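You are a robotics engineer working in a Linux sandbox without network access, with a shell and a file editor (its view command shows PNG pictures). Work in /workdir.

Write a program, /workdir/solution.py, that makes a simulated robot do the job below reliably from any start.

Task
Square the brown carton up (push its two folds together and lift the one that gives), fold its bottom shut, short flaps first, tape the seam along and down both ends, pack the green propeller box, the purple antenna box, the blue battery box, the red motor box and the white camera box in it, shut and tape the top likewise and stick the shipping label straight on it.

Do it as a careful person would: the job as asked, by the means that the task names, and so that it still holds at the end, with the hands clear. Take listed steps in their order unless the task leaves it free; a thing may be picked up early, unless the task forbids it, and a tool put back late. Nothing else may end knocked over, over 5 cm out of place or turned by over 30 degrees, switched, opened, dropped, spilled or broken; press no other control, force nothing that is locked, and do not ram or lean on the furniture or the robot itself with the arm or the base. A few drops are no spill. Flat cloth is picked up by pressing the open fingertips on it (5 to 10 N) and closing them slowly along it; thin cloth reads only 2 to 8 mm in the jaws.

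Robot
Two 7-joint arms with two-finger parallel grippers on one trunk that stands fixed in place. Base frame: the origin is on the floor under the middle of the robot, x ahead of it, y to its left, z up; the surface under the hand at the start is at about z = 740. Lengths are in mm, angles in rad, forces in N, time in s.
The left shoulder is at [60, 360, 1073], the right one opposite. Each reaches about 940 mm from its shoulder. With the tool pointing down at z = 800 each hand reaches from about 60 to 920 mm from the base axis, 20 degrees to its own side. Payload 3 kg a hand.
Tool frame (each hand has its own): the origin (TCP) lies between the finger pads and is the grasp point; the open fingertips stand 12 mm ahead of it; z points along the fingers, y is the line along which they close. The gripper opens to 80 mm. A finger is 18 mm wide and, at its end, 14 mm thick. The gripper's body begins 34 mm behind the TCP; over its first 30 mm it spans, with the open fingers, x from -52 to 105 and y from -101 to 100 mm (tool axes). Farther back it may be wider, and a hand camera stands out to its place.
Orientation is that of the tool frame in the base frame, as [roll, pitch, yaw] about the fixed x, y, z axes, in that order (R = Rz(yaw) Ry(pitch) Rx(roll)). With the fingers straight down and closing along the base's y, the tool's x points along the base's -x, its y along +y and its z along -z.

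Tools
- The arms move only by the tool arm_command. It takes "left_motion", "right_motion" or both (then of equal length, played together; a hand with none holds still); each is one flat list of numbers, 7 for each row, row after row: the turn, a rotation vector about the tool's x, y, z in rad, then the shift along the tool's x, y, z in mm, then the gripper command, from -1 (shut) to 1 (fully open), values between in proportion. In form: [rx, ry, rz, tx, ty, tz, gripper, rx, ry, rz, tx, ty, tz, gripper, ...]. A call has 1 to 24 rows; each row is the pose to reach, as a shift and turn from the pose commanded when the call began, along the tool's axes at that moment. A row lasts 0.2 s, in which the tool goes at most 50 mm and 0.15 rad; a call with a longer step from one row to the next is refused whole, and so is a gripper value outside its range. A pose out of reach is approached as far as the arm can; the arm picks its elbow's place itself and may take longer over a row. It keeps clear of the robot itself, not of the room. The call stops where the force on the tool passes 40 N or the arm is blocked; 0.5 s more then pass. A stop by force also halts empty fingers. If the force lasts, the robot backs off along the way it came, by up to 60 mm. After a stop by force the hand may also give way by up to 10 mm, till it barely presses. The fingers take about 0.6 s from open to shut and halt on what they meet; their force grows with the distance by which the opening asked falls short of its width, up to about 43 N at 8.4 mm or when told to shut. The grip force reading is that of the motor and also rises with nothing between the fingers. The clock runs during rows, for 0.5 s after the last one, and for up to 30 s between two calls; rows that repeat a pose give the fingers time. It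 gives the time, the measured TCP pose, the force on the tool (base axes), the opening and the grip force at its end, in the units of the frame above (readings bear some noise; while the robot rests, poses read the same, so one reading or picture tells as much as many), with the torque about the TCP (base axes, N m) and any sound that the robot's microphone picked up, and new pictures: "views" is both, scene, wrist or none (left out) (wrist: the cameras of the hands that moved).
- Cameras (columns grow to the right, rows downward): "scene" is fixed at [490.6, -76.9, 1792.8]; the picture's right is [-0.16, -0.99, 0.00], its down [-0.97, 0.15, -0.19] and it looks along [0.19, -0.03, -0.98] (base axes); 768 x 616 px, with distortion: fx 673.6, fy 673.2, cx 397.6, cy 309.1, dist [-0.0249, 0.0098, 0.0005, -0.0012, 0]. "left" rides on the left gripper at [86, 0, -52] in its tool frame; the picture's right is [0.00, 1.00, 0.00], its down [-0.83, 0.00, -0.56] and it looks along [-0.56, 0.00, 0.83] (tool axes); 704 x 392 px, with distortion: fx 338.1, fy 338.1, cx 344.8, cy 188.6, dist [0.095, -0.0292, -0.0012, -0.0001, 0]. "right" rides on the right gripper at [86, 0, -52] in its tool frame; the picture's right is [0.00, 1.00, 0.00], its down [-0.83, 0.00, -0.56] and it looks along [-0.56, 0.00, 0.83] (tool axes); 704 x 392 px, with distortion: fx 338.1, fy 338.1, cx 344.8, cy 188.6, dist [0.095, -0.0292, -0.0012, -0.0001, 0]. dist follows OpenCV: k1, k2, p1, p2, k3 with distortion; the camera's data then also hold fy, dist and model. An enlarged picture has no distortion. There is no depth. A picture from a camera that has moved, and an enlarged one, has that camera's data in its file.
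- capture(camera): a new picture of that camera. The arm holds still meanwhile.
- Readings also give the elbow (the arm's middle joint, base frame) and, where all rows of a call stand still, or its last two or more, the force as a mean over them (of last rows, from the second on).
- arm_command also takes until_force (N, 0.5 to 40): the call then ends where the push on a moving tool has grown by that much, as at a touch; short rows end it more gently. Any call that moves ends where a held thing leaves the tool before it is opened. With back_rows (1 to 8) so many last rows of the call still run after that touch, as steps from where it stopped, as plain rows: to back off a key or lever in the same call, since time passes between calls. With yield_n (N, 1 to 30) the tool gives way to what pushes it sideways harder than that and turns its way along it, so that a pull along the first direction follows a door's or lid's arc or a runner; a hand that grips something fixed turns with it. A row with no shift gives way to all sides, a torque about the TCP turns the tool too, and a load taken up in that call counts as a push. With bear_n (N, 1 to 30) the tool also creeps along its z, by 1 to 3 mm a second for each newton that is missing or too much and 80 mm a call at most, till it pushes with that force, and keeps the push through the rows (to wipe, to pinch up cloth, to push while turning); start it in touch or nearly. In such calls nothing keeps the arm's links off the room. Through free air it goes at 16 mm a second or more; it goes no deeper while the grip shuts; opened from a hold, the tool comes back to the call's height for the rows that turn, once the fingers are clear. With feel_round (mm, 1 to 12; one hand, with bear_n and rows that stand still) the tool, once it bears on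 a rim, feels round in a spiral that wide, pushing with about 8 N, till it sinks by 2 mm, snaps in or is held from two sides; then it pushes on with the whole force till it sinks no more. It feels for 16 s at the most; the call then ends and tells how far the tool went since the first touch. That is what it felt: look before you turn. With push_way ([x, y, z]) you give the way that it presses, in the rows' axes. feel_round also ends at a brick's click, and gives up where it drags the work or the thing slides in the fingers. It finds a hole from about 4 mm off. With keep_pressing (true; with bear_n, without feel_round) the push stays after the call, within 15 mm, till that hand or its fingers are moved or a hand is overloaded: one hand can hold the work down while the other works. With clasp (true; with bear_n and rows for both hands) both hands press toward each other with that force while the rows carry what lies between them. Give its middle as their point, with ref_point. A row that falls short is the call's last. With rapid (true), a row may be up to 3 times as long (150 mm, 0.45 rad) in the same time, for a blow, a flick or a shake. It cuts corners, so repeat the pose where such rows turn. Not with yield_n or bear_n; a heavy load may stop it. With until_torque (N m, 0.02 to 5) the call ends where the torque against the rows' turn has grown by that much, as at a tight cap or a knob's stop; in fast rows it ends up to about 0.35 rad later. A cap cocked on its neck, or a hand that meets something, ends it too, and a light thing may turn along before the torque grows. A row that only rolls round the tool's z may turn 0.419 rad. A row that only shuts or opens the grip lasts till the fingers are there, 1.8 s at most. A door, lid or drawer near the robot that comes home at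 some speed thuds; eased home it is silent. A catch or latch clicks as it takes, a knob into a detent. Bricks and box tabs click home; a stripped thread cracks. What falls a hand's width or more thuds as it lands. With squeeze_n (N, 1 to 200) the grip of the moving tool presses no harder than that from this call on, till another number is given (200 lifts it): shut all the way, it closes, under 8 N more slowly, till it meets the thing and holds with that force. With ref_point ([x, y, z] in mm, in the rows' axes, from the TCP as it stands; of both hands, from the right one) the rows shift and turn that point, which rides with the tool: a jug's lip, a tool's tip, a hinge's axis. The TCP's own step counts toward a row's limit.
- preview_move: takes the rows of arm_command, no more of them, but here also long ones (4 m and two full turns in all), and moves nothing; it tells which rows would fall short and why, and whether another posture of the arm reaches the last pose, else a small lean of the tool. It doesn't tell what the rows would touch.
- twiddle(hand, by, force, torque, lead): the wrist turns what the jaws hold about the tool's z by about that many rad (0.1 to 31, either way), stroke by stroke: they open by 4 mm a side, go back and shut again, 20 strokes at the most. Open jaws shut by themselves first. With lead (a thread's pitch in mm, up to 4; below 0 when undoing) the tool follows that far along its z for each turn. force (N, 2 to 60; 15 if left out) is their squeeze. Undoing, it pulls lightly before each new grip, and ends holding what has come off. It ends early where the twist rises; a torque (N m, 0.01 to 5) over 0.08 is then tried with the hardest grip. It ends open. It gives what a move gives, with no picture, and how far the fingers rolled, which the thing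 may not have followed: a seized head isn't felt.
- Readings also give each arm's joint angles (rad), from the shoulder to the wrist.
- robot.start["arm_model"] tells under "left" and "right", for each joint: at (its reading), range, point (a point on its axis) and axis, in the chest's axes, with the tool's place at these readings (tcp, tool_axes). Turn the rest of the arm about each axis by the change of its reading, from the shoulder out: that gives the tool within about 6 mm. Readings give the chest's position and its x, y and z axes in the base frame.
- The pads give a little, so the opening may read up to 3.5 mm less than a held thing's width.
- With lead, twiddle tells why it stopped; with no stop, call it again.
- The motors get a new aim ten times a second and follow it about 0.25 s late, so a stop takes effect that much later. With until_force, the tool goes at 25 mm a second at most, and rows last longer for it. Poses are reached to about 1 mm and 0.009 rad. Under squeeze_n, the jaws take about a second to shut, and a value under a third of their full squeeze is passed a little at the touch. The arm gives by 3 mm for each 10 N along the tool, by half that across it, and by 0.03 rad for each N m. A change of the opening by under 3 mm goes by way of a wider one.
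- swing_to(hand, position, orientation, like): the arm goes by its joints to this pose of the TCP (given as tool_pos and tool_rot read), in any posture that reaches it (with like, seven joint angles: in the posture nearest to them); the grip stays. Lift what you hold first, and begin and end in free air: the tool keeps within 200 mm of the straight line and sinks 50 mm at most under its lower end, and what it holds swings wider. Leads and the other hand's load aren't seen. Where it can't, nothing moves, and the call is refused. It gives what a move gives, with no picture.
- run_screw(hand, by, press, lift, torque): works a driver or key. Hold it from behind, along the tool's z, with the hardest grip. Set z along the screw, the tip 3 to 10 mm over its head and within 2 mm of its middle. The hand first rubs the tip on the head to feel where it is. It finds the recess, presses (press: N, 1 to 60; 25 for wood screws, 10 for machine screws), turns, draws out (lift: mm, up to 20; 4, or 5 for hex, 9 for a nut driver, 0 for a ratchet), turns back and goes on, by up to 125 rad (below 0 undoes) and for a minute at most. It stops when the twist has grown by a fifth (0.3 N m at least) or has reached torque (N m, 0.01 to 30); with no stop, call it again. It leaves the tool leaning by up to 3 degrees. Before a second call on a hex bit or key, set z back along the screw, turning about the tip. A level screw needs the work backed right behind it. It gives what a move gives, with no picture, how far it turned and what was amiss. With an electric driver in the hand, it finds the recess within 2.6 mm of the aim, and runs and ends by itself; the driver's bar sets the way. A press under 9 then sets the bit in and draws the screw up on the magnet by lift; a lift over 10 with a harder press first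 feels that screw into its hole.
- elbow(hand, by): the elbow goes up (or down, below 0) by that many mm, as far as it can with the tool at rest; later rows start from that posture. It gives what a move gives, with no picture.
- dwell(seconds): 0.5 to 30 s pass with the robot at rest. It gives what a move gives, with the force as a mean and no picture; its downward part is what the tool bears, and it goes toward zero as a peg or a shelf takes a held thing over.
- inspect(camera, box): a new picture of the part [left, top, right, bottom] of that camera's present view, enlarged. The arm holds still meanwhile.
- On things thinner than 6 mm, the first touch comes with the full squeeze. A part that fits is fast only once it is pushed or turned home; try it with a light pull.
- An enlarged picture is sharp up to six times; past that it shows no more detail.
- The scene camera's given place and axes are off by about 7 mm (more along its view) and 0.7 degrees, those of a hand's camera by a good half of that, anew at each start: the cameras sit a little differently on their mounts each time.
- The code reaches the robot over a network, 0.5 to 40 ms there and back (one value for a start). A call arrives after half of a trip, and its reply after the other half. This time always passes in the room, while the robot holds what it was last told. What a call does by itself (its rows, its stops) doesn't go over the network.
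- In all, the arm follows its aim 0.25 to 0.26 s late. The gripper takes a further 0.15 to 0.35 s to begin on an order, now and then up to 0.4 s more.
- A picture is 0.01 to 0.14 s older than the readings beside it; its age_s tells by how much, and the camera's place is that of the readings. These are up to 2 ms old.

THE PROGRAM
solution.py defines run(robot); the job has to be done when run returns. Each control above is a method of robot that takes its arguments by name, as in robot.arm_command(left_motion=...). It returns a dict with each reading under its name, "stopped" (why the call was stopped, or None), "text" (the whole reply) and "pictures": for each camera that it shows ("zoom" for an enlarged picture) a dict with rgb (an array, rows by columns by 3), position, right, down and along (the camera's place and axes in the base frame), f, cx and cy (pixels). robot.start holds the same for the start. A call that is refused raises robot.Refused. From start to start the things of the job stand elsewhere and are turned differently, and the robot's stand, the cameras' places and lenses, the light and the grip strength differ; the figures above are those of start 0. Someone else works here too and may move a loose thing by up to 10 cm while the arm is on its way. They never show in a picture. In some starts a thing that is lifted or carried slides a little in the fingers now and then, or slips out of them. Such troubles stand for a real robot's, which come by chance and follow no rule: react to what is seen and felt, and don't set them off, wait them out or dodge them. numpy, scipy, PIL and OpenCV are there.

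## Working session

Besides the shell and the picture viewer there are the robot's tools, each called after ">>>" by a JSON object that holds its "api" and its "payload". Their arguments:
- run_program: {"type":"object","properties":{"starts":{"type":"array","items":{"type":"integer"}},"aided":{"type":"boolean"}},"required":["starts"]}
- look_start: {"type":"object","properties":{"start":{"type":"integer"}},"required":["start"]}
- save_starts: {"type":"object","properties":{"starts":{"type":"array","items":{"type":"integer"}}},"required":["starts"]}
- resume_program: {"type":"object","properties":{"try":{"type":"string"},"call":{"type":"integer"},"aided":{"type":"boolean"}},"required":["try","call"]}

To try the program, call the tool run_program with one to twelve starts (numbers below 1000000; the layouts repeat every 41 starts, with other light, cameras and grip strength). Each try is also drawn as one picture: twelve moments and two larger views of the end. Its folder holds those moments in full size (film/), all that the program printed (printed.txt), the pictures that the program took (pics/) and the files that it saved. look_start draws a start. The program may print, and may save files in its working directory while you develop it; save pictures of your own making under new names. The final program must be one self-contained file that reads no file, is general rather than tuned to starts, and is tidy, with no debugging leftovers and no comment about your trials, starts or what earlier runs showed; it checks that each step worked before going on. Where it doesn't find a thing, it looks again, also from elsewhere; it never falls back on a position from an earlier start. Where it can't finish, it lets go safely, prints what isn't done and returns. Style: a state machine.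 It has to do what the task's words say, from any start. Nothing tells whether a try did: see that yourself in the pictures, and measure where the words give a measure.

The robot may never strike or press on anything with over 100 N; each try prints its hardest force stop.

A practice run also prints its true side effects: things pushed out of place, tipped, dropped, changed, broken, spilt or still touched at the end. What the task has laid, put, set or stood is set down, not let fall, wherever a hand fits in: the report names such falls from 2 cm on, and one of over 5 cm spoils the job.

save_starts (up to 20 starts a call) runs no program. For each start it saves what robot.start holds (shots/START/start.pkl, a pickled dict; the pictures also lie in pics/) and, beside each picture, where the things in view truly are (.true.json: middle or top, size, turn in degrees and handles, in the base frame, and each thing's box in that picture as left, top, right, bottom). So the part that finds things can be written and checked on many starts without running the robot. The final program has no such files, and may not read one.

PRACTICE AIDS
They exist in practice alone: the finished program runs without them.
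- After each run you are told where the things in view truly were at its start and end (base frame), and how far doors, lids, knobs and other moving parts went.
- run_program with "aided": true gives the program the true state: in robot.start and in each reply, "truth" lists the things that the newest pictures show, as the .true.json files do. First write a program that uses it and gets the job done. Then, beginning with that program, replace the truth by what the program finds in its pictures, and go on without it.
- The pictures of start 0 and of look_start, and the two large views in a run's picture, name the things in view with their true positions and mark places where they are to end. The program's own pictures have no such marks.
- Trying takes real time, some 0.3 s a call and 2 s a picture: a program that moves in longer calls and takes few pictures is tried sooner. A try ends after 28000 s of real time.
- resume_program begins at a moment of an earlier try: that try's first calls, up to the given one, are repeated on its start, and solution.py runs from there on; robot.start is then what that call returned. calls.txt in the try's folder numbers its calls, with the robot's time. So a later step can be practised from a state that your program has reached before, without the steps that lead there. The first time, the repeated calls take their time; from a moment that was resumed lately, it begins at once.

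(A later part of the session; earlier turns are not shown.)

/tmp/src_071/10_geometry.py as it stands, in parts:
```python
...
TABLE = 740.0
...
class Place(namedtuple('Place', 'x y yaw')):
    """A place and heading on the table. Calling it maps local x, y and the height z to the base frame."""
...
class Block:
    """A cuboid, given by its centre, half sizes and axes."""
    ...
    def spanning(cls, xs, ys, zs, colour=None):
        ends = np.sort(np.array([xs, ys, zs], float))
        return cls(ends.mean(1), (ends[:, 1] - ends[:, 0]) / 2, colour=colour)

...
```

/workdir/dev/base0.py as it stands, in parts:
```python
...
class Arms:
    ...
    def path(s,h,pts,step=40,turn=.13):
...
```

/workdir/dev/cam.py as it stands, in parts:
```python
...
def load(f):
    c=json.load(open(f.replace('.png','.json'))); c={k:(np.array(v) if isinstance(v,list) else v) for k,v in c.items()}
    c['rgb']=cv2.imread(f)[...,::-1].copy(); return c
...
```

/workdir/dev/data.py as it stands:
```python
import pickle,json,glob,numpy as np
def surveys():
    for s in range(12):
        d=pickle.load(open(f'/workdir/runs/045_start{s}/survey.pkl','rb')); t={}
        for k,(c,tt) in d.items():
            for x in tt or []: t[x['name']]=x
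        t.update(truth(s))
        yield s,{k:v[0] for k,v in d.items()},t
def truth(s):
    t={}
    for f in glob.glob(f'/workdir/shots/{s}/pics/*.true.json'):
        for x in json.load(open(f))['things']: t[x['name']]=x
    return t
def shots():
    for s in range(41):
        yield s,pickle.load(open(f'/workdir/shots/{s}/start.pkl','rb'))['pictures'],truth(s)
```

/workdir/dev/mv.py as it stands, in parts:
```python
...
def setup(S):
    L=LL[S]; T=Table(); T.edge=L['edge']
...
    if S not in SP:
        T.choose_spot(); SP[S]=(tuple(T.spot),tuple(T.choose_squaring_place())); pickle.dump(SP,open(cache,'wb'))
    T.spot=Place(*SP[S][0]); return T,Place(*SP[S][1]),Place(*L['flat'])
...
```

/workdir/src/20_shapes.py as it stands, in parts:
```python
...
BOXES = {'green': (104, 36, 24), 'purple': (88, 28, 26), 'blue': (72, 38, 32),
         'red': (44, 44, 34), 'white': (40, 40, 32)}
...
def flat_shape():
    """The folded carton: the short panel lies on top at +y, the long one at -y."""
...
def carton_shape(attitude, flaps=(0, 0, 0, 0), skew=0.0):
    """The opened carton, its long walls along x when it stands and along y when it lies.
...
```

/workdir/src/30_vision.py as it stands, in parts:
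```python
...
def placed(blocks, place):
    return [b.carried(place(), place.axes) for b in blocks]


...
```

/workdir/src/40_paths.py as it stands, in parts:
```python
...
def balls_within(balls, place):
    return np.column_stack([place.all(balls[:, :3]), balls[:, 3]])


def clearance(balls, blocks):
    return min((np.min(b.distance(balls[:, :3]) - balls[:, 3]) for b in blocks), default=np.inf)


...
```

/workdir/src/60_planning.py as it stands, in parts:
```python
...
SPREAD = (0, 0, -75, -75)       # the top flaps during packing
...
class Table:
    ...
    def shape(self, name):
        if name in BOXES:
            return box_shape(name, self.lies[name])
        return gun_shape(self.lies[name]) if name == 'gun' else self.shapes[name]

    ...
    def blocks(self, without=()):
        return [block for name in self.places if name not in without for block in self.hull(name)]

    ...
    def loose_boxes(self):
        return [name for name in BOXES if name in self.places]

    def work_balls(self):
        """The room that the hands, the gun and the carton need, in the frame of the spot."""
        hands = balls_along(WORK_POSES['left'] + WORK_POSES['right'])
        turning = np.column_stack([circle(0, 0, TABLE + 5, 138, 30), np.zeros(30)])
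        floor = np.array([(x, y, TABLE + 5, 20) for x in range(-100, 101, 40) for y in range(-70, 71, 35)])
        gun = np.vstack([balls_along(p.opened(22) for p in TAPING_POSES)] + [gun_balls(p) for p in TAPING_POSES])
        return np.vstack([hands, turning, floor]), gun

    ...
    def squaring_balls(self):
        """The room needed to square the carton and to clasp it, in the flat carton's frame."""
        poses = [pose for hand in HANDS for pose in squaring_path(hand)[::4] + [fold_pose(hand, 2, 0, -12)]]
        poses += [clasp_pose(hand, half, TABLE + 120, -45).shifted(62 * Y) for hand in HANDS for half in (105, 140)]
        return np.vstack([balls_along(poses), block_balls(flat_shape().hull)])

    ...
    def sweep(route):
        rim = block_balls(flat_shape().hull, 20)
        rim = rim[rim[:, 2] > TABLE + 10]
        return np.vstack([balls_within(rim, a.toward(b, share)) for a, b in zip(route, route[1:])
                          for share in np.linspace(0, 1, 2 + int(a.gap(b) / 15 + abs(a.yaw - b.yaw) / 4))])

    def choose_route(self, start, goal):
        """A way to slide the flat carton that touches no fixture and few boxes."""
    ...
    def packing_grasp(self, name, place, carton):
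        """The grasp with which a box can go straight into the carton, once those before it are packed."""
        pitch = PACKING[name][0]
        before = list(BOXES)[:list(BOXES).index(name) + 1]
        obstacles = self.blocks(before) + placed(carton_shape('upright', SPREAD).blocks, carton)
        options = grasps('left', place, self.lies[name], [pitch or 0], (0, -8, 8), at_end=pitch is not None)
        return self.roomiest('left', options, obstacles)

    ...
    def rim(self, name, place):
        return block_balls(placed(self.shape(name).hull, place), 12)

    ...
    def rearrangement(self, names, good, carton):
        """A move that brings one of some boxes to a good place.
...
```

```bash
cd /workdir && grep -n "     fit" runs/074_start2/log.txt | head -6; grep -h "     fit" runs/07[1-3]*/log.txt | grep -B1 -A1 "\[90.0, 90.0, 90.0, 90.0\]" | awk '{print $2,$3,$4,$5,$6,$7,$8,$9,$12,$13,$14,$15}' | head -50
```

```text
5:     fit inverted [513.2, -142.0, 33.1] [90.0, 90.0, 90.0, 90.0] skew 4.1 ev 0.41 rad 0 cpu 0.7
6:     fit inverted [512.8, -141.1, 32.6] [84.0, -4.0, 46.0, 47.0] skew 3.7 ev 0.42 rad 0 cpu 1.5
28:     fit inverted [512.8, -141.5, 32.4] [83.0, -3.0, 47.0, 47.0] skew 3.9 ev 0.42 rad 0 cpu 1.9
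29:     fit inverted [512.8, -141.6, 32.4] [83.0, -3.0, 47.0, 47.0] skew 3.9 ev 0.42 rad 0 cpu 1.5
50:     fit inverted [512.6, -141.6, 32.4] [83.0, -4.0, 47.0, 47.0] skew 3.9 ev 0.42 rad 0 cpu 1.8
51:     fit inverted [512.7, -141.5, 32.3] [82.0, 40.0, 47.0, 47.0] skew 3.9 ev 0.42 rad 0 cpu 1.5
inverted [549.9, -167.1, 26.6] [87.0, 2.0, 72.0, 46.0] ev 0.53 rad 0
inverted [551.8, -166.1, 28.5] [90.0, 90.0, 90.0, 90.0] ev 0.46 rad 0
upright [548.0, -171.5, 26.9] [0.0, -1.0, 1.0, -2.0] ev 0.53 rad 0
inverted [547.5, -171.3, 27.3] [90.0, 90.0, 90.0, 90.0] ev 0.50 rad 0
upright [548.0, -171.5, 26.9] [0.0, -1.0, 1.0, -2.0] ev 0.53 rad 0
           
upright [547.7, -176.8, 27.7] [83.0, 3.0, 90.0, 20.0] ev 0.56 rad 0
upright [547.1, -178.4, 28.3] [90.0, 90.0, 90.0, 90.0] ev 0.37 rad 0
upright [546.9, -178.0, 28.6] [89.0, 88.0, 32.0, 32.0] ev 0.56 rad 0
upright [547.7, -178.0, 28.7] [94.0, 3.0, 73.0, 35.0] ev 0.56 rad 0
upright [546.4, -178.8, 29.0] [90.0, 90.0, 90.0, 90.0] ev 0.37 rad 0
upright [546.2, -178.9, 29.0] [89.0, 88.0, 32.0, 32.0] ev 0.57 rad 0
upright [547.6, -179.5, 28.6] [90.0, 3.0, 91.0, 37.0] ev 0.57 rad 0
upright [546.1, -179.9, 29.0] [90.0, 90.0, 90.0, 90.0] ev 0.37 rad 0
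upright [545.8, -179.7, 29.1] [89.0, 89.0, 32.0, 32.0] ev 0.57 rad 0
           
inverted [535.8, -94.5, 29.9] [88.0, -3.0, 72.0, 46.0] ev 0.57 rad 0
inverted [538.6, -93.5, 30.5] [90.0, 90.0, 90.0, 90.0] ev 0.41 rad 0
upright [538.2, -92.1, 30.2] [-1.0, 0.0, -1.0, 2.0] ev 0.51 rad 0
inverted [538.8, -95.4, 30.5] [90.0, 90.0, 90.0, 90.0] ev 0.49 rad 0
upright [538.2, -92.1, 30.2] [-1.0, 0.0, -1.0, 2.0] ev 0.51 rad 0
           
upright [534.6, -92.1, 31.4] [83.0, -9.0, 91.0, 23.0] ev 0.55 rad 0
upright [535.9, -89.3, 31.4] [90.0, 90.0, 90.0, 90.0] ev 0.38 rad 0
upright [537.5, -92.6, 30.9] [90.0, 90.0, 90.0, 90.0] ev 0.34 rad 0
upright [534.2, -93.6, 31.7] [90.0, 90.0, 90.0, 90.0] ev 0.48 rad 0
upright [533.4, -93.7, 31.2] [90.0, 90.0, 90.0, 90.0] ev 0.48 rad 0
flat [482.1, -231.3, -73.2] [0.0, 0.0, 0.0, 0.0] ev 0.48 rad 0
           
inverted [527.6, -202.7, 23.2] [85.0, 3.0, 71.0, 44.0] ev 0.59 rad 0
inverted [531.4, -198.3, 25.1] [90.0, 90.0, 90.0, 90.0] ev 0.52 rad 0
upright [525.1, -203.0, 23.2] [-0.0, -2.0, 2.0, -1.0] ev 0.51 rad 0
inverted [524.6, -201.0, 25.4] [90.0, 90.0, 90.0, 90.0] ev 0.46 rad 0
upright [525.1, -203.0, 23.2] [-0.0, -2.0, 2.0, -1.0] ev 0.51 rad 0
           
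upright [517.8, -212.5, 26.7] [89.0, -8.0, 91.0, 18.0] ev 0.52 rad 0
upright [530.3, -204.1, 29.9] [90.0, 90.0, 90.0, 90.0] ev 0.44 rad 0
upright [530.0, -203.7, 29.9] [90.0, 90.0, 90.0, 90.0] ev 0.42 rad 0
upright [530.6, -203.8, 29.7] [84.0, 81.0, 46.0, 48.0] ev 0.46 rad 0
upright [529.7, -206.6, 29.8] [39.0, -8.0, 46.0, 44.0] ev 0.43 rad 0
upright [530.8, -203.8, 29.8] [90.0, 90.0, 90.0, 90.0] ev 0.48 rad 0
upright [530.3, -203.9, 29.3] [90.0, 90.0, 90.0, 90.0] ev 0.38 rad 0
upright [527.8, -204.4, 29.6] [90.0, 90.0, 90.0, 90.0] ev 0.46 rad 0
upright [527.8, -204.7, 29.7] [90.0, 90.0, 90.0, 90.0] ev 0.47 rad 0
flat [533.1, -260.7, -68.1] [0.0, 0.0, 0.0, 0.0] ev 0.54 rad 0
           
inverted [529.1, -200.7, 23.2] [87.0, 2.0, 72.0, 48.0] ev 0.63 rad 0
inverted [531.9, -201.2, 24.2] [90.0, 90.0, 90.0, 90.0] ev 0.49 rad 0
inverted [532.6, -202.2, 24.5] [90.0, 90.0, 90.0, 90.0] ev 0.48 rad 0
inverted [532.8, -202.1, 24.3] [83.0, 89.0, 49.0, 63.0] ev 0.45 rad 0
```

```bash
cd /workdir && cat src/40*
```

```text
# ---------------------------------------------------------------- hand poses and paths

DOWN = np.diag([-1.0, 1.0, -1.0])       # fingers down, closing along y, the camera toward -x
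SHOULDERS = {hand: np.array([60, 360 * SIDE[hand], 1073]) for hand in HANDS}
CAMERA = np.array([86, 0, -52.0])       # in the tool's frame
GAZE = unit([-.45, 0, .89])             # the middle of the picture's part above the fingers
HIGH = TABLE + 370                      # clear of everything on the table
LOW_WAY = TABLE + 300                   # the same, unless the carton stands on its open flaps
GUN_GRIP = np.array([-40, -17.6, 0])    # in the gun's frame
GUN_TILT = 18.0                         # of the hand on the gun: the handle then rests against it and cannot droop
FAR_WALL = HALF_LONG + CARD / 2 + ROLLER_RADIUS     # the roller's x on an end wall
FAR_LEAN, NEAR_LEAN = -11.0, -66.0      # of the gun at the end walls: even a weak grip then bears the roller's push
CUTTING_LEAN = -29.0                    # brings the blade to the near wall
WALL_TAPE = 50.0                        # how far down the end walls the tape goes
STAND_OFFSET = 42.0                     # of the clasp from the lying carton's middle, upward
FLIP_OFFSET = 21.0                      # of the clasp from half the walls' height, toward the top


class Pose(namedtuple('Pose', 'point axes opening', defaults=[None])):
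    """A pose of a tool; an opening of None leaves the fingers as they are."""

    def shifted(self, by):
        return self._replace(point=self.point + by)

    def back(self, by):
        return self.shifted(-by * self.axes[:, 2])

    def raised(self, z):
        return self._replace(point=at_height(self.point, max(z, self.point[2])))

    def righted(self, degrees):
        """Turned so that the fingers point more downward; level fingers turn by the whole angle."""
        turn = Rotation.from_rotvec(np.cross(Z, self.axes[:, 2]) * np.radians(degrees))
        return self._replace(axes=turn.as_matrix() @ self.axes)

    def opened(self, opening):
        return self._replace(opening=opening)

    def toward(self, other, share):
        turn = Rotation.from_matrix(self.axes.T @ other.axes).as_rotvec()
        return Pose(self.point + (other.point - self.point) * share,
                    self.axes @ Rotation.from_rotvec(turn * share).as_matrix(), other.opening)

    def within(self, place):
        return Pose(place.all(self.point), place.axes @ self.axes, self.opening)

    def carried(self, old, new):
        """The same pose relative to a thing that went from one place to another."""
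        return Pose(old.local(self.point), old.axes.T @ self.axes, self.opening).within(new)


def fingertip(point, axes, opening=None, x=0.0, y=0.0):
    """The pose that brings the spot (x, y) of the fingertips' plane to a point."""
    return Pose(np.asarray(point, float) - axes @ [x, y, 12], axes, opening)


def downward(azimuth=0.0, pitch=0.0):
    return rot(Z, azimuth) @ rot(Y, pitch) @ DOWN


def sideways(hand, lean, twist=0.0):
    """The hand comes from its own side, leaning by this much from upright, the camera on top."""
    return rot(Y, twist) @ rot(X, -SIDE[hand] * lean) @ downward(90 * SIDE[hand])


def gaze(point, axes, distance):
    """The pose from which the hand's camera sees a point."""
    return Pose(point - axes @ (CAMERA + GAZE * distance), axes, 80)


def azimuth_of(axes):
    return np.degrees(np.arctan2(-axes[0, 1], axes[1, 1]))


def easy_posture(hand, pose):
    """The joint angles (rad) that reach a pose with the elbow about on top, and how strained they are."""
    s, z = SIDE[hand], pose.axes[:, 2]
    last = np.linspace(-3.35, 1.8, 52)
    out = -np.outer(np.cos(last), pose.axes[:, 0]) - s * np.outer(np.sin(last), pose.axes[:, 1])
    hinge = np.outer(np.cos(last), pose.axes[:, 1]) - s * np.outer(np.sin(last), pose.axes[:, 0])
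    wrist = pose.back(207).point - 88 * out - SHOULDERS[hand]
    span, level = np.linalg.norm(wrist, axis=1), np.hypot(wrist[:, 0], wrist[:, 1])
    dip = np.arccos(np.minimum((span ** 2 + 47600) / (786 * span), 1)) + .21 - np.arcsin(wrist[:, 2] / span)
    ahead = wrist * [1, 1, 0] / level[:, None]
    forearm = ahead * np.cos(dip)[:, None] - np.outer(np.sin(dip), Z)
    over = ahead * np.sin(dip)[:, None] + np.outer(np.cos(dip), Z)
    roll = -s * np.arctan2((hinge * over).sum(1), ahead[:, 0] * hinge[:, 1] - ahead[:, 1] * hinge[:, 0])
    bend = np.arctan2((forearm * out).sum(1), forearm @ z)
    strain = np.abs((forearm * hinge).sum(1)) + np.maximum(np.abs(roll) - 2.3, 0) + np.maximum(-.15 - bend, 0)
    strain += np.maximum(260 - span, 0) / 100 + np.maximum(span - 712, 0) / 20
    k = np.argmin(strain + .08 * np.abs(roll))
    return np.array([-s * np.arctan2(wrist[k, 1], wrist[k, 0]), .1, 0, 2.1, roll[k], bend[k], last[k]]), strain[k]


def wrist_turn(hand, joints):
    """The turn from the forearm to the tool."""
    return Rotation.from_euler('ZYZ', joints[4:] * [-SIDE[hand], 1, -SIDE[hand]])


def reach_left(hand, pose):
    """How much farther the arm could stretch."""
    x, y, z = (SHOULDERS[hand] - pose.back(207).point) @ pose.axes
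    return 715 - np.hypot(np.hypot(x, y) - 88, z)


def drawn_in(hand, pose):
    """The pose, shifted toward the shoulder as far as needed to reach it."""
    while reach_left(hand, pose) < 15:
        pose = pose.shifted(10 * unit(at_height(SHOULDERS[hand] - pose.point, 0)))
    return pose


def hand_balls(pose):
    """The hand and wrist as rows of centre and radius."""
    half = (80 if pose.opening is None else pose.opening) / 2
    balls = [(0, y, z, 22) for y in (-79, -52, -26, 0, 26, 52, 79) for z in (-56, -84)]
    balls += [(-34, 0, -60, 20), (50, 0, -72, 18), (91, 0, -62, 24), (0, 0, -132, 50), (0, 0, -215, 95)]
    for s in (-1, 1):
        balls += [(0, s * (half + 7), 4, 8), (0, s * (half + 13), -11, 11), (0, s * (half + 14), -26, 12)]
        balls += [(x, s * 93, -42, 9) for x in (-11, 11)]
    balls = np.array(balls, float)
    balls[:, :3] = pose.point + balls[:, :3] @ pose.axes.T
    return balls


def forearm_balls(hand, pose):
    """The forearm's broad end, which stands off from the tool's axis toward the shoulder."""
    point, z = pose.back(207).point, pose.axes[:, 2]
    hinge = unit(np.cross(z, SHOULDERS[hand] - point))
    return np.array([(*(point + 88 * np.cross(hinge, z) + along * hinge), 60) for along in (-85, 0, 85)])


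def arm_balls(hand, pose):
    return np.vstack([hand_balls(pose), forearm_balls(hand, pose)])


def between_balls(some, others):
    return np.min(np.linalg.norm(some[:, None, :3] - others[:, :3], axis=-1) - some[:, None, 3] - others[:, 3])


def block_balls(blocks, spacing=25):
    """Points on the edges of blocks, as balls without radius."""
    lines = np.concatenate([b.edges() for b in blocks])
    points = np.vstack([points_on(lines, *sample_lines(lines, spacing)), *(b.corners() for b in blocks)])
    return np.column_stack([points, np.zeros(len(points))])


def balls_along(poses):
    return np.vstack([hand_balls(pose) for pose in poses])


def balls_within(balls, place):
    return np.column_stack([place.all(balls[:, :3]), balls[:, 3]])


def clearance(balls, blocks):
    return min((np.min(b.distance(balls[:, :3]) - balls[:, 3]) for b in blocks), default=np.inf)


def fold_pose(hand, angle, lift, bite):
    """A hand at its fold of the flat carton, opened to an angle, in the flat carton's frame.

    With a lift of 0 the long panel lies on the table, with 1 the two folds are level.
    """
    opened = np.radians(angle)
    rise = lift * np.arctan2(150 * np.sin(opened), 210 + 150 * np.cos(opened))
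    hinge = np.array([0, -30, TABLE + np.interp(angle, [10, 60], [4.0, 6.6])])
    left = hinge + 210 * np.array([0, np.cos(rise), np.sin(rise)])
    right = hinge + 150 * np.array([0, -np.cos(opened - rise), np.sin(opened - rise)])
    inward = unit(right - left) * bite
    if hand == 'left':
        lean = np.clip(angle - np.degrees(rise) - 15, 8, np.interp(lift, [.3, 1], [35, 75]))
        return fingertip(left + inward, rot(X, -lean) @ downward(-90), 50, -9)
    return fingertip(right - inward, rot(X, np.interp(angle, [10, 60], [8, 30])) @ downward(90), 50, -9)


def squaring_path(hand):
    """Push the folds together, lift the one that gives, go on past square and come back."""
    stages = [(angle, np.clip((angle - 15) / 30, 0, 1)) for angle in (2, 2, 5, 8, 11, *range(15, 136, 5))]
    stages += [(angle, 1) for angle in range(130, 109, -5)] + [(105, .8), (105, .6), (102, .4), (100, .3), (96, .2)]
    return [fold_pose(hand, angle, lift, np.interp(angle, [8, 25, 40], [9, 2, 0])) for angle, lift in stages]


def clasp_pose(hand, half, z, twist, lean=68):
    """A hand with both fingertips on a wall that is half a width from the middle."""
    return fingertip([0, SIDE[hand] * (half + 9 * abs(np.cos(np.radians(lean)))), z], sideways(hand, lean, twist), 60)


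def flip_pose(hand, half, z, twist):
    return clasp_pose(hand, half, z, twist, np.interp(abs(twist), [0, 180], [68, 122]))


def short_flap_pose(hand, attitude, inward, up, roll=15):
    """One finger at a short flap, inward and up from its hinge. The left hand has the flap at +x."""
    s = SIDE[hand]
    axes = rot(Y, roll * s) @ (downward(-90) if attitude == 'inverted' else downward(-90 * s, -12))
    point = [s * (HALF_LONG - inward), 0, MIDDLE[attitude] + SHORT_HINGE + up]
    return fingertip(point, axes, 80, y=-40 * s * np.sign(axes[0, 1]))


def short_flap_path(hand, attitude):
    """Fold a short flap in. The empty carton's flaps are bent far past flat, so that they stay down."""
    stages = [(-38, 115, 5), (-38, 48, 5), (-25, 48, 8), (0, 44), (20, 32), (29, 15), (29, 0), (29, -9)]
    if attitude == 'inverted':
        stages += [(29, -15), (24, -30, 10), (18, -32, 7), (14, -32, 5), (10, -32, 3.5), (6, -32, 2),
                   *[(2, -32, 0)] * 4, (20, -25, 10), (29, -10)]
    return [short_flap_pose(hand, attitude, *stage) for stage in stages + [(29, 20), (20, 60, 10), (0, 115, 5)]]


def holding_path():
    """The left hand's fingers take the two short top flaps down, one after the other.

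    The gap between these flaps is as wide as the open fingers, so the hand first leans to the one at +x.
    """
    stages = [(70, 110, 15), (70, 62, 15), (66, 52, 15), (52, 38, 15), (43, 28, 15), (45, 18, 11), (54, 1, 0)]
    return [fingertip([x, 45, MIDDLE['upright'] + SHORT_HINGE + up], rot(Y, tilt) @ downward(-90, -10), 80, y=54)
            for x, up, tilt in stages]


def long_flap_pose(hand, attitude, angle, radius, off=0.0, x=82.0, inside=False):
    """The fingertips on the long flap at the hand's side, which is bent inward by an angle."""
    s = SIDE[hand]
    bent = rot(X, s * angle)
    normal = bent @ Y * (-s if inside else s)
    axes = downward(-90 * s, -22) if inside else sideways(hand, 65)
    hinge = np.array([x, s * HALF_SHORT, MIDDLE[attitude] + LONG_HINGE])
    point = hinge + bent @ Z * radius + normal * (CARD / 2 + 9 * abs(axes[:, 0] @ normal) + off)
    return fingertip(point, axes, 40 if inside else 6)


def spreading_path(hand):
    """Bend a long top flap far outward from the inside, so that it stays out of the hand's way."""
    stages = [(0, 150, 20), (0, 100, 20), (0, 68, 20)]
    stages += [(-angle, np.interp(angle, [0, 45, 90], [68, 62, 54])) for angle in range(0, 151, 10)]
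    stages += [(-angle, 54) for angle in range(135, 50, -15)] + [(-40, 150)]
    return [long_flap_pose(hand, 'upright', *stage, x=0, inside=True) for stage in stages]


def closing_path(hand, attitude, angle, x=82.0):
    """Come behind a long flap that stands at an angle, and bend it flat."""
    if angle < -25:
        stages = [(-60, 160), (angle - 25, 105), (angle - 33, 60)]
    else:
        stages = [(0, 130, 60), (0, 45, 40), (min(angle, 45), 45, 18)]
    bends = np.linspace(max(stages[-1][0], -100), 90, int(90 - stages[-1][0]) // 10 + 1)
    stages += [(bend, np.interp(bend, [0, 50], [62 if angle < -25 else 45, 45])) for bend in bends] + [(90, 45, -2)]
    return [long_flap_pose(hand, attitude, *stage, x=x) for stage in stages]


def top_of(attitude):
    return MIDDLE[attitude] + LONG_HINGE + CARD / 2


def catching_pose(attitude, angle, off=0.0, up=0.0):
    """The left hand bends its long flap with one finger, leaning away from the right arm."""
    point = np.array([-80, HALF_SHORT, MIDDLE[attitude] + LONG_HINGE + up]) + rot(X, angle) @ [0, CARD / 2 + off, 39]
    return fingertip(point, rot(X, -18) @ DOWN, 80, y=40)


def straddle_pose(attitude):
    """The left hand presses a finger on each long flap."""
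    return fingertip([-80, 0, top_of(attitude) - 6], downward(0, -8), 80)


def steady_pose(attitude, up, out=0.0):
    """The left hand holds the carton down beside the seam."""
    return fingertip([10, 55 + out, top_of(attitude) + up], sideways('left', 65), 50, -9)


def gun_pose(x, z, lean, y=0.0):
    """The right hand with the gun's roller at this place; the handle leans toward +x by the angle."""
    gun = rot(Y, lean) @ np.column_stack([-Z, X, -Y])
    return Pose(np.array([x, y, z]) + gun @ (GUN_GRIP - ROLLER), gun @ downward(0, -GUN_TILT))


def gun_balls(pose):
    """The gun in the hand."""
    rims = [circle(*centre[:2], face, radius, count) for face in (-27, 27)
            for centre, radius, count in ((ROLL, 54, 12), (ROLLER, ROLLER_RADIUS, 6))]
    points = np.vstack([*rims, HANDLE.corners()]) - GUN_GRIP
    return np.column_stack([pose.point + points @ downward(0, -GUN_TILT) @ pose.axes.T, np.full(len(points), 3)])


def gun_grasp(lie=READY, opening=60):
    """The right hand at the handle of the lying gun; it keeps farther from a roll that stands on edge."""
    origin, axes = gun_frame(lie)
    return Pose(origin + axes @ (GUN_GRIP - (10 if lie.slope else 0) * X), downward(0, -GUN_TILT - 1 - lie.slope), opening)


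def gun_way(grasp, place, x, y):
    """The way just over the table on which the gun is turned nose down, its roller ending at x, y from the carton."""
    poses = [grasp.toward(gun_pose(x, TABLE, 0, y).within(place), share) for share in np.linspace(0, 1, 9)]
    return [pose.shifted((TABLE + 25 - gun_balls(pose)[:, 2].min()) * Z) for pose in poses]


def label_pinch_pose():
    """The left hand's jaws over and under the label's free end, in the feeder's frame."""
    return fingertip([-35, 0, LABEL_HEIGHT], rot(Y, -55) @ downward(-90), 34)


def label_laying_pose(x, up, opening=None):
    return fingertip([x, 38, top_of('upright') + up], rot(Y, -42) @ downward(-90), opening)


def work_poses():
    """The poses that bound the work round the carton's spot, in its frame: by hand, and with the gun."""
    poses = {}
    for hand in HANDS:
        poses[hand] = [flip_pose(hand, half, MIDDLE['upright'] + FLIP_OFFSET, 0) for half in (75, 110)]
        poses[hand] += spreading_path(hand)[12:19:3] + closing_path(hand, 'upright', -75)[:5]
        poses[hand] += short_flap_path(hand, 'upright')[:3]
        poses[hand] += [clasp_pose(hand, half, MIDDLE['inverted'], 45).shifted(STAND_OFFSET * X) for half in (105, 140)]
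    taping = [gun_pose(x, top_of(attitude) + up, lean) for attitude in MIDDLE for x, up, lean in (
        (FAR_WALL + 14, -WALL_TAPE, FAR_LEAN), (FAR_WALL + 14, 20, -10), (99, 24, 0),
        (-FAR_WALL - 12, -12, NEAR_LEAN), (-FAR_WALL - 4, -WALL_TAPE, NEAR_LEAN))]
    return poses, taping


def within_reach(hand, pose):
    """Whether an arm can come down to a pose without strain."""
    poses = pose, pose.back(70), drawn_in(hand, pose.back(70).raised(LOW_WAY))
    return all(reach_left(hand, pose) > 12 and easy_posture(hand, pose)[1] < .15 for pose in poses)


def grasps(hand, place, size, pitches, rolls, at_end=False):
    """Ways to take a box, each with a measure of its awkwardness.

    At its end, a box is held by the top edge and hangs low once the hand is upright.
    """
    for quarter, pitch, roll in itertools.product(range(4), pitches, rolls):
        along, across = size[:2] if quarter % 2 == 0 else size[1::-1]
        if across > 50:
            continue
        turned = place.moved(turn=90 * quarter)
        axes = turned.axes @ rot(X, roll) @ downward(0, pitch)
        if at_end:
            pose = Pose(turned(along / 2, 0, TABLE + size[2]) + axes @ [4, 0, 1], axes, across + 24)
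        else:
            pose = Pose(turned(z=TABLE + size[2] - 1), axes, across + 24)
        if within_reach(hand, pose):
            yield pose, abs(pitch) / 6 + abs(roll) + abs(wrap(turned.yaw + 90 * SIDE[hand])) / 60


def presses(hand, place, tops):
    """Ways to set an edge of the shut fingers on a thing, each with a measure of its awkwardness."""
    for top, azimuth, pitch in itertools.product(tops, range(-180, 180, 30), (-20, 20, -32, 32, 45)):
        pose = fingertip(place(*top), downward(azimuth, pitch), 4, -9 * np.sign(pitch))
        if within_reach(hand, pose):
            yield pose, abs(top[0]) / 2 + abs(pitch) / 6 + abs(wrap(azimuth + 90 * SIDE[hand])) / 60
```

```bash
cd /workdir && cat dev/mv.py dev/lib.py dev/ed.py; cat src/10* | sed -n 1,139p
```

```text
"""list the planned moves of boxes for layouts"""
import sys; sys.path.insert(0,'/workdir/dev')
from lib import *
import time, os
LL=pickle.load(open('/workdir/dev/lay.pkl','rb'))
cache='/workdir/dev/spots.pkl'
SP=pickle.load(open(cache,'rb')) if os.path.exists(cache) else {}
def setup(S):
    L=LL[S]; T=Table(); T.edge=L['edge']
    for k in ('gun',*T.shapes,*BOXES): T.places[k]=Place(*L[k])
    if S not in SP:
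        T.choose_spot(); SP[S]=(tuple(T.spot),tuple(T.choose_squaring_place())); pickle.dump(SP,open(cache,'wb'))
    T.spot=Place(*SP[S][0]); return T,Place(*SP[S][1]),Place(*L['flat'])
def fmt(m,T): return '%s:%s%s%s->%s'%(m.name,m.hand[0],'' if m.way!='dragged' else ' DRAG',np.round(T.places[m.name]).astype(int).tolist(),np.round(m.place).astype(int).tolist())
if __name__=='__main__':
  for S in [int(a) for a in sys.argv[1:]] or range(41):
    T,sq,flat=setup(S); out=[]; t0=time.time()
    try:
        for i in range(20):
            route=T.choose_route(flat,sq)
            needed=np.vstack([balls_within(np.vstack(T.work_balls()),T.spot),T.sweep(route),balls_within(T.squaring_balls(),sq)])
            room=lambda n,p: clearance(needed,placed(T.shape(n).hull,p))
            names=[n for n in BOXES if room(n,T.places[n])<8 or not T.packing_grasp(n,T.places[n],T.spot)]
            if not names: break
            m=T.rearrangement(names,lambda n,p: room(n,p)>25 and T.packing_grasp(n,p,T.spot),placed(flat_shape().hull,flat))
            out.append(fmt(m,T)); T.places[m.name]=m.place
        out.append('|')
        cb=placed(carton_shape('upright',SPREAD).blocks,T.spot)
        for n in BOXES:
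            for i in range(8):
                if T.packing_grasp(n,T.places[n],T.spot): break
                m=T.rearrangement([n],lambda b,p:T.packing_grasp(b,p,T.spot),cb); out.append(fmt(m,T)); T.places[m.name]=m.place
            del T.places[n]
    except Trouble as e: out.append('TROUBLE %s'%e)
    print(S,'%.0fs'%(time.time()-t0),' '.join(out).replace(', ',','),flush=True)
import sys,glob,time,pickle,json
sys.path.insert(0,'/workdir/dev')
for _f in sorted(glob.glob('/workdir/src/[1-9]*.py')): exec(compile(open(_f).read(),_f,'exec'))
from data import *
np.set_printoptions(precision=2,suppress=True,linewidth=200)
CT=np.column_stack([[0,1,0],unit([-.827,0,-.562]),unit([-.562,0,.827])])
def draw(view,lines,im=None,col=(0,255,255),sc=2):
    if im is None: im=cv2.resize(view.rgb[...,::-1],None,fx=sc,fy=sc,interpolation=cv2.INTER_CUBIC)
    for p in view.project(np.asarray(lines).reshape(-1,3)):
        if np.abs(p).max()<5000: cv2.circle(im,tuple(((p+.5)*sc*8-4).astype(int)),8,col,-1,cv2.LINE_AA,3)
    return im
def drawfit(view,shape,place,im=None,col=(0,255,255),sc=2):
    w,s=visible_edges(view,shape,place)
    return draw(view,place()+points_on(shape.lines,w,s)@place.axes.T,im,col,sc)
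import os
def calib(s):
    f=f'/workdir/dev/cal/{s}.pkl'
    if not os.path.exists(f):
        os.makedirs('/workdir/dev/cal',exist_ok=True); d=pickle.load(open(f'/workdir/shots/{s}/start.pkl','rb')); out={}
        for h in HANDS:
            o=np.array(d[h+'_tool_pos']); R=Rotation.from_euler('xyz',d[h+'_tool_rot']).as_matrix()
            out[h]=calibrate(View(d['pictures'][h]),o,R,d[h+'_opening'])
        pickle.dump(out,open(f,'wb'))
    return pickle.load(open(f,'rb'))
def mkview(pic,s,h,op=80,cal=True):
    v=View(pic); R=v.axes@CT.T; o=v.eye-R@[86.42,-.08,-51.85]
    if cal:
        c=calib(s)[h]; v.eye=v.eye+R@c[0]; v.axes=rot(v.axes[:,2],c[1])@v.axes
    v.cover([b.carried(o,R) for b in finger_blocks(op)]); return v
def woodof(views):
    P=np.array([(x,y,TABLE) for x in range(420,800,10) for y in range(-650,300,10)],float); T=[]
    for v in views:
        i=v.index(v.project(P)); T.append(v.tones()[:,i[0],i[1]][:,v.valid[i]])
    w=np.median(np.hstack(T),axis=1)
    for v in views: v.wood=w
    return w
def sviews(s,P,cal=True):
    V={k:mkview(P[k],s,k.strip('2'),cal=cal) for k in('left','left2','right','right2')}
    for h in HANDS: woodof([V[h],V[h+'2']])
    return V
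def tplace(t,name):
    for k,v in t.items():
        if k.startswith(name): return Place(*v['centre'][:2],v['yaw']+(0 if 'gun' in k else 90))
def err(f,tp,per=360):
    if f is None: return 'NONE'
    return '%5.1f %5.1f %5.1f e%.2f c%.2f s%.2f'%(*(f.place.xy-tp.xy),wrap(f.place.yaw-tp.yaw,per),f.edges,f.colour,f.seen)
def tflat(t):
    if 'brown carton' in t: return Place(*t['brown carton']['centre'][:2],t['brown carton']['yaw']+90).moved(0,-75)
    v=t['brown carton inside']; return Place(*v['top'][:2],v['yaw']+90).moved(45,-75)
def sub(p,a,b,cnt=1):
    import glob; p=glob.glob('/workdir/src/'+p+'*')[0] if not p.startswith('dev') else '/workdir/'+p
    s=open(p).read(); assert s.count(a)==cnt or (cnt==0 and a in s),(p,a,s.count(a)); open(p,'w').write(s.replace(a,b))
def between(p,a,b,new):
    import glob; p=glob.glob('/workdir/src/'+p+'*')[0] if not p.startswith('dev') else '/workdir/'+p
    s=open(p).read(); assert s.count(a)==1,(a,s.count(a)); i=s.index(a); j=s.index(b,i+1) if b else len(s); open(p,'w').write(s[:i]+new+s[j:])
"""Erect a flat carton, tape its bottom, pack five boxes, tape its top and label it.

Lengths are in mm, angles in degrees and forces in N, in the robot's base frame.
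The file has five parts: geometry, shapes of the things, vision, arms, and the job's state machine.
"""
import functools
import itertools
import math
from collections import Counter, namedtuple

import cv2
import numpy as np
from scipy.spatial.transform import Rotation

# ---------------------------------------------------------------- geometry

X, Y, Z = np.eye(3)
TABLE = 740.0
HANDS = ('left', 'right')
SIDE = {'left': 1, 'right': -1}


def unit(v):
    v = np.asarray(v, float)
    return v / np.linalg.norm(v, axis=-1, keepdims=True)


def rot(axis, degrees):
    """The matrix of a turn about a unit axis."""
    x, y, z = axis
    c, s = math.cos(math.radians(degrees)), math.sin(math.radians(degrees))
    k = 1 - c
    return np.array([[c + x * x * k, x * y * k - z * s, x * z * k + y * s],
                     [x * y * k + z * s, c + y * y * k, y * z * k - x * s],
                     [x * z * k - y * s, y * z * k + x * s, c + z * z * k]])


def wrap(angle, period=360):
    return (angle + period / 2) % period - period / 2


def at_height(point, z):
    return np.array([point[0], point[1], z], float)


class Place(namedtuple('Place', 'x y yaw')):
    """A place and heading on the table. Calling it maps local x, y and the height z to the base frame."""

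    @property
    def axes(self):
        cos, sin = math.cos(math.radians(self.yaw)), math.sin(math.radians(self.yaw))
        return np.array([[cos, -sin, 0], [sin, cos, 0], [0, 0, 1]])

    @property
    def xy(self):
        return np.array([self.x, self.y])

    def __call__(self, x=0.0, y=0.0, z=0.0):
        return self.all(np.array([x, y, z], float))

    def all(self, points):
        return points @ self.axes.T + [self.x, self.y, 0]

    def local(self, point):
        return (np.asarray(point) - self()) @ self.axes

    def moved(self, x=0.0, y=0.0, turn=0.0):
        return Place(*self(x, y)[:2], self.yaw + turn)

    def toward(self, other, share):
        return Place(*(np.array(self) + (np.array(other) - self) * share))

    def gap(self, other):
        return float(np.linalg.norm(self.xy - other.xy))


class Block:
    """A cuboid, given by its centre, half sizes and axes."""

    def __init__(self, centre, half, axes=np.eye(3), colour=None):
        self.centre, self.half = np.asarray(centre, float), np.asarray(half, float)
        self.axes, self.colour = axes, colour

    @classmethod
    def spanning(cls, xs, ys, zs, colour=None):
        ends = np.sort(np.array([xs, ys, zs], float))
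        return cls(ends.mean(1), (ends[:, 1] - ends[:, 0]) / 2, colour=colour)

    def carried(self, origin, axes):
        return Block(origin + axes @ self.centre, self.half, axes @ self.axes, self.colour)

    def grown(self, by):
        return Block(self.centre, np.maximum(self.half + by, 0.1), self.axes, self.colour)

    def corners(self):
        return self.centre + (CORNERS * self.half) @ self.axes.T

    def edges(self):
        return self.corners()[EDGES]

    def distance(self, points):
        """Signed distance of points from the surface."""
        out = np.abs((points - self.centre) @ self.axes) - self.half
        return np.linalg.norm(np.maximum(out, 0), axis=-1) + np.minimum(out.max(-1), 0)

    def blocks_sight(self, eye, points, reach=1.0):
        """Whether the lines from the eye to the points pass through, within that share of their length."""
        start, way = (eye - self.centre) @ self.axes, (points - eye) @ self.axes
        way = np.where(np.abs(way) < 1e-9, 1e-9, way)
        a, b = (-self.half - start) / way, (self.half - start) / way
        enter, leave = np.minimum(a, b).max(-1), np.maximum(a, b).min(-1)
        return (enter < leave) & (enter < reach) & (leave > 0)


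CORNERS = np.array(list(itertools.product((-1, 1), repeat=3)))
EDGES = np.array([(i, i | bit) for i in range(8) for bit in (1, 2, 4) if not i & bit])


def sample_lines(lines, spacing):
    """Points along line segments, as (segment number, share of its length)."""
    counts = np.round(np.linalg.norm(lines[:, 1] - lines[:, 0], axis=1) / spacing).astype(int)
    which = np.repeat(np.arange(len(lines)), counts)
    share = (np.arange(len(which)) - np.repeat(np.cumsum(counts) - counts, counts) + 0.5) / counts[which]
    return which, share


def points_on(lines, which, share):
    return lines[which, 0] + (lines[which, 1] - lines[which, 0]) * share[:, None]


def outline(corners):
    corners = np.asarray(corners, float)
    return list(zip(corners, np.roll(corners, -1, 0)))


def circle(x, y, z, radius, count=20):
    turn = np.linspace(0, 2 * np.pi, count, endpoint=False)
    return np.column_stack([x + radius * np.cos(turn), y + radius * np.sin(turn), np.full(count, z)])
```

```bash
cd /workdir && cat > dev/mv2.py <<'E'
"""planning after a box was moved by someone"""
import sys; sys.path.insert(0,'/workdir/dev')
__name__0=__name__; __name__='x'
exec(open('/workdir/dev/mv.py').read())
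cache2='/workdir/dev/cleared.pkl'
CL=pickle.load(open(cache2,'rb')) if os.path.exists(cache2) else {}
def cleared(S):
    T,sq,flat=setup(S)
    if S not in CL:
        for i in range(20):
            route=T.choose_route(flat,sq)
            needed=np.vstack([balls_within(np.vstack(T.work_balls()),T.spot),T.sweep(route),balls_within(T.squaring_balls(),sq)])
            room=lambda n,p: clearance(needed,placed(T.shape(n).hull,p))
            names=[n for n in BOXES if room(n,T.places[n])<8 or not T.packing_grasp(n,T.places[n],T.spot)]
            if not names: break
            m=T.rearrangement(names,lambda n,p: room(n,p)>25 and T.packing_grasp(n,p,T.spot),placed(flat_shape().hull,flat))
            T.places[m.name]=m.place
        CL[S]={n:tuple(T.places[n]) for n in BOXES}; pickle.dump(CL,open(cache2,'wb'))
    for n in BOXES: T.places[n]=Place(*CL[S][n])
    return T
def case(seed):
    rng=np.random.default_rng(seed); S=seed%41; T=cleared(S); k=rng.integers(5); name=list(BOXES)[k]
    for n in list(BOXES)[:k]: del T.places[n]
    cb=placed(carton_shape('upright',SPREAD).blocks,T.spot); body=placed([Block.spanning((-109,109),(-79,79),(TABLE,TABLE+100))],T.spot)
    for i in range(100):
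        a=rng.uniform(0,6.28); d=rng.uniform(50,100); p=T.places[name]; p=Place(p.x+d*np.cos(a),p.y+d*np.sin(a),p.yaw+rng.uniform(-30,30))
        if clearance(T.rim(name,p),T.blocks([name])+body)>8 and p.x>T.edge+40: break
    T.places[name]=p
    return S,T,name,cb
if __name__0=='__main__':
  a=sys.argv[1:]
  for seed in (range(*map(int,a[0].split(':'))) if ':' in a[0] else map(int,a)):
    S,T,name,cb=case(seed); t0=time.time(); out=[]
    try:
        for n in T.loose_boxes():
            for i in range(8):
                if T.packing_grasp(n,T.places[n],T.spot): break
                m=T.rearrangement([n],lambda b,p:T.packing_grasp(b,p,T.spot),cb); out.append(fmt(m,T)); T.places[m.name]=m.place
            else: out.append('LOOP')
            del T.places[n]
    except Trouble as e: out.append('TROUBLE %s at %s'%(n,np.round(T.places[n]).tolist()))
    if out: print(seed,S,name,'%.0fs'%(time.time()-t0),' '.join(out).replace(', ',','),flush=True)
E
export OMP_NUM_THREADS=1; time timeout 560 python dev/mv2.py 0:250 > /tmp/mv2.txt; wc -l /tmp/mv2.txt; tail -1 /tmp/mv2.txt | cut -c1-100; grep "TROUBLE\|LOOP" /tmp/mv2.txt | cut -c1-200
```

```text
62 /tmp/mv2.txt
242 37 red 1s red:l[679,-11,-68]->[655,15,-90]
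77 36 green 2s TROUBLE green at [668.0,-116.0,69.0]
132 9 white 3s TROUBLE white at [569.0,-4.0,103.0]
187 23 blue 2s TROUBLE blue at [707.0,12.0,191.0]
200 36 green 6s blue:l[676,61,-4]->[405,220,0] TROUBLE green at [675.0,-86.0,77.0]
real	6m24.497s
user	6m23.597s
sys	0m0.234s
```

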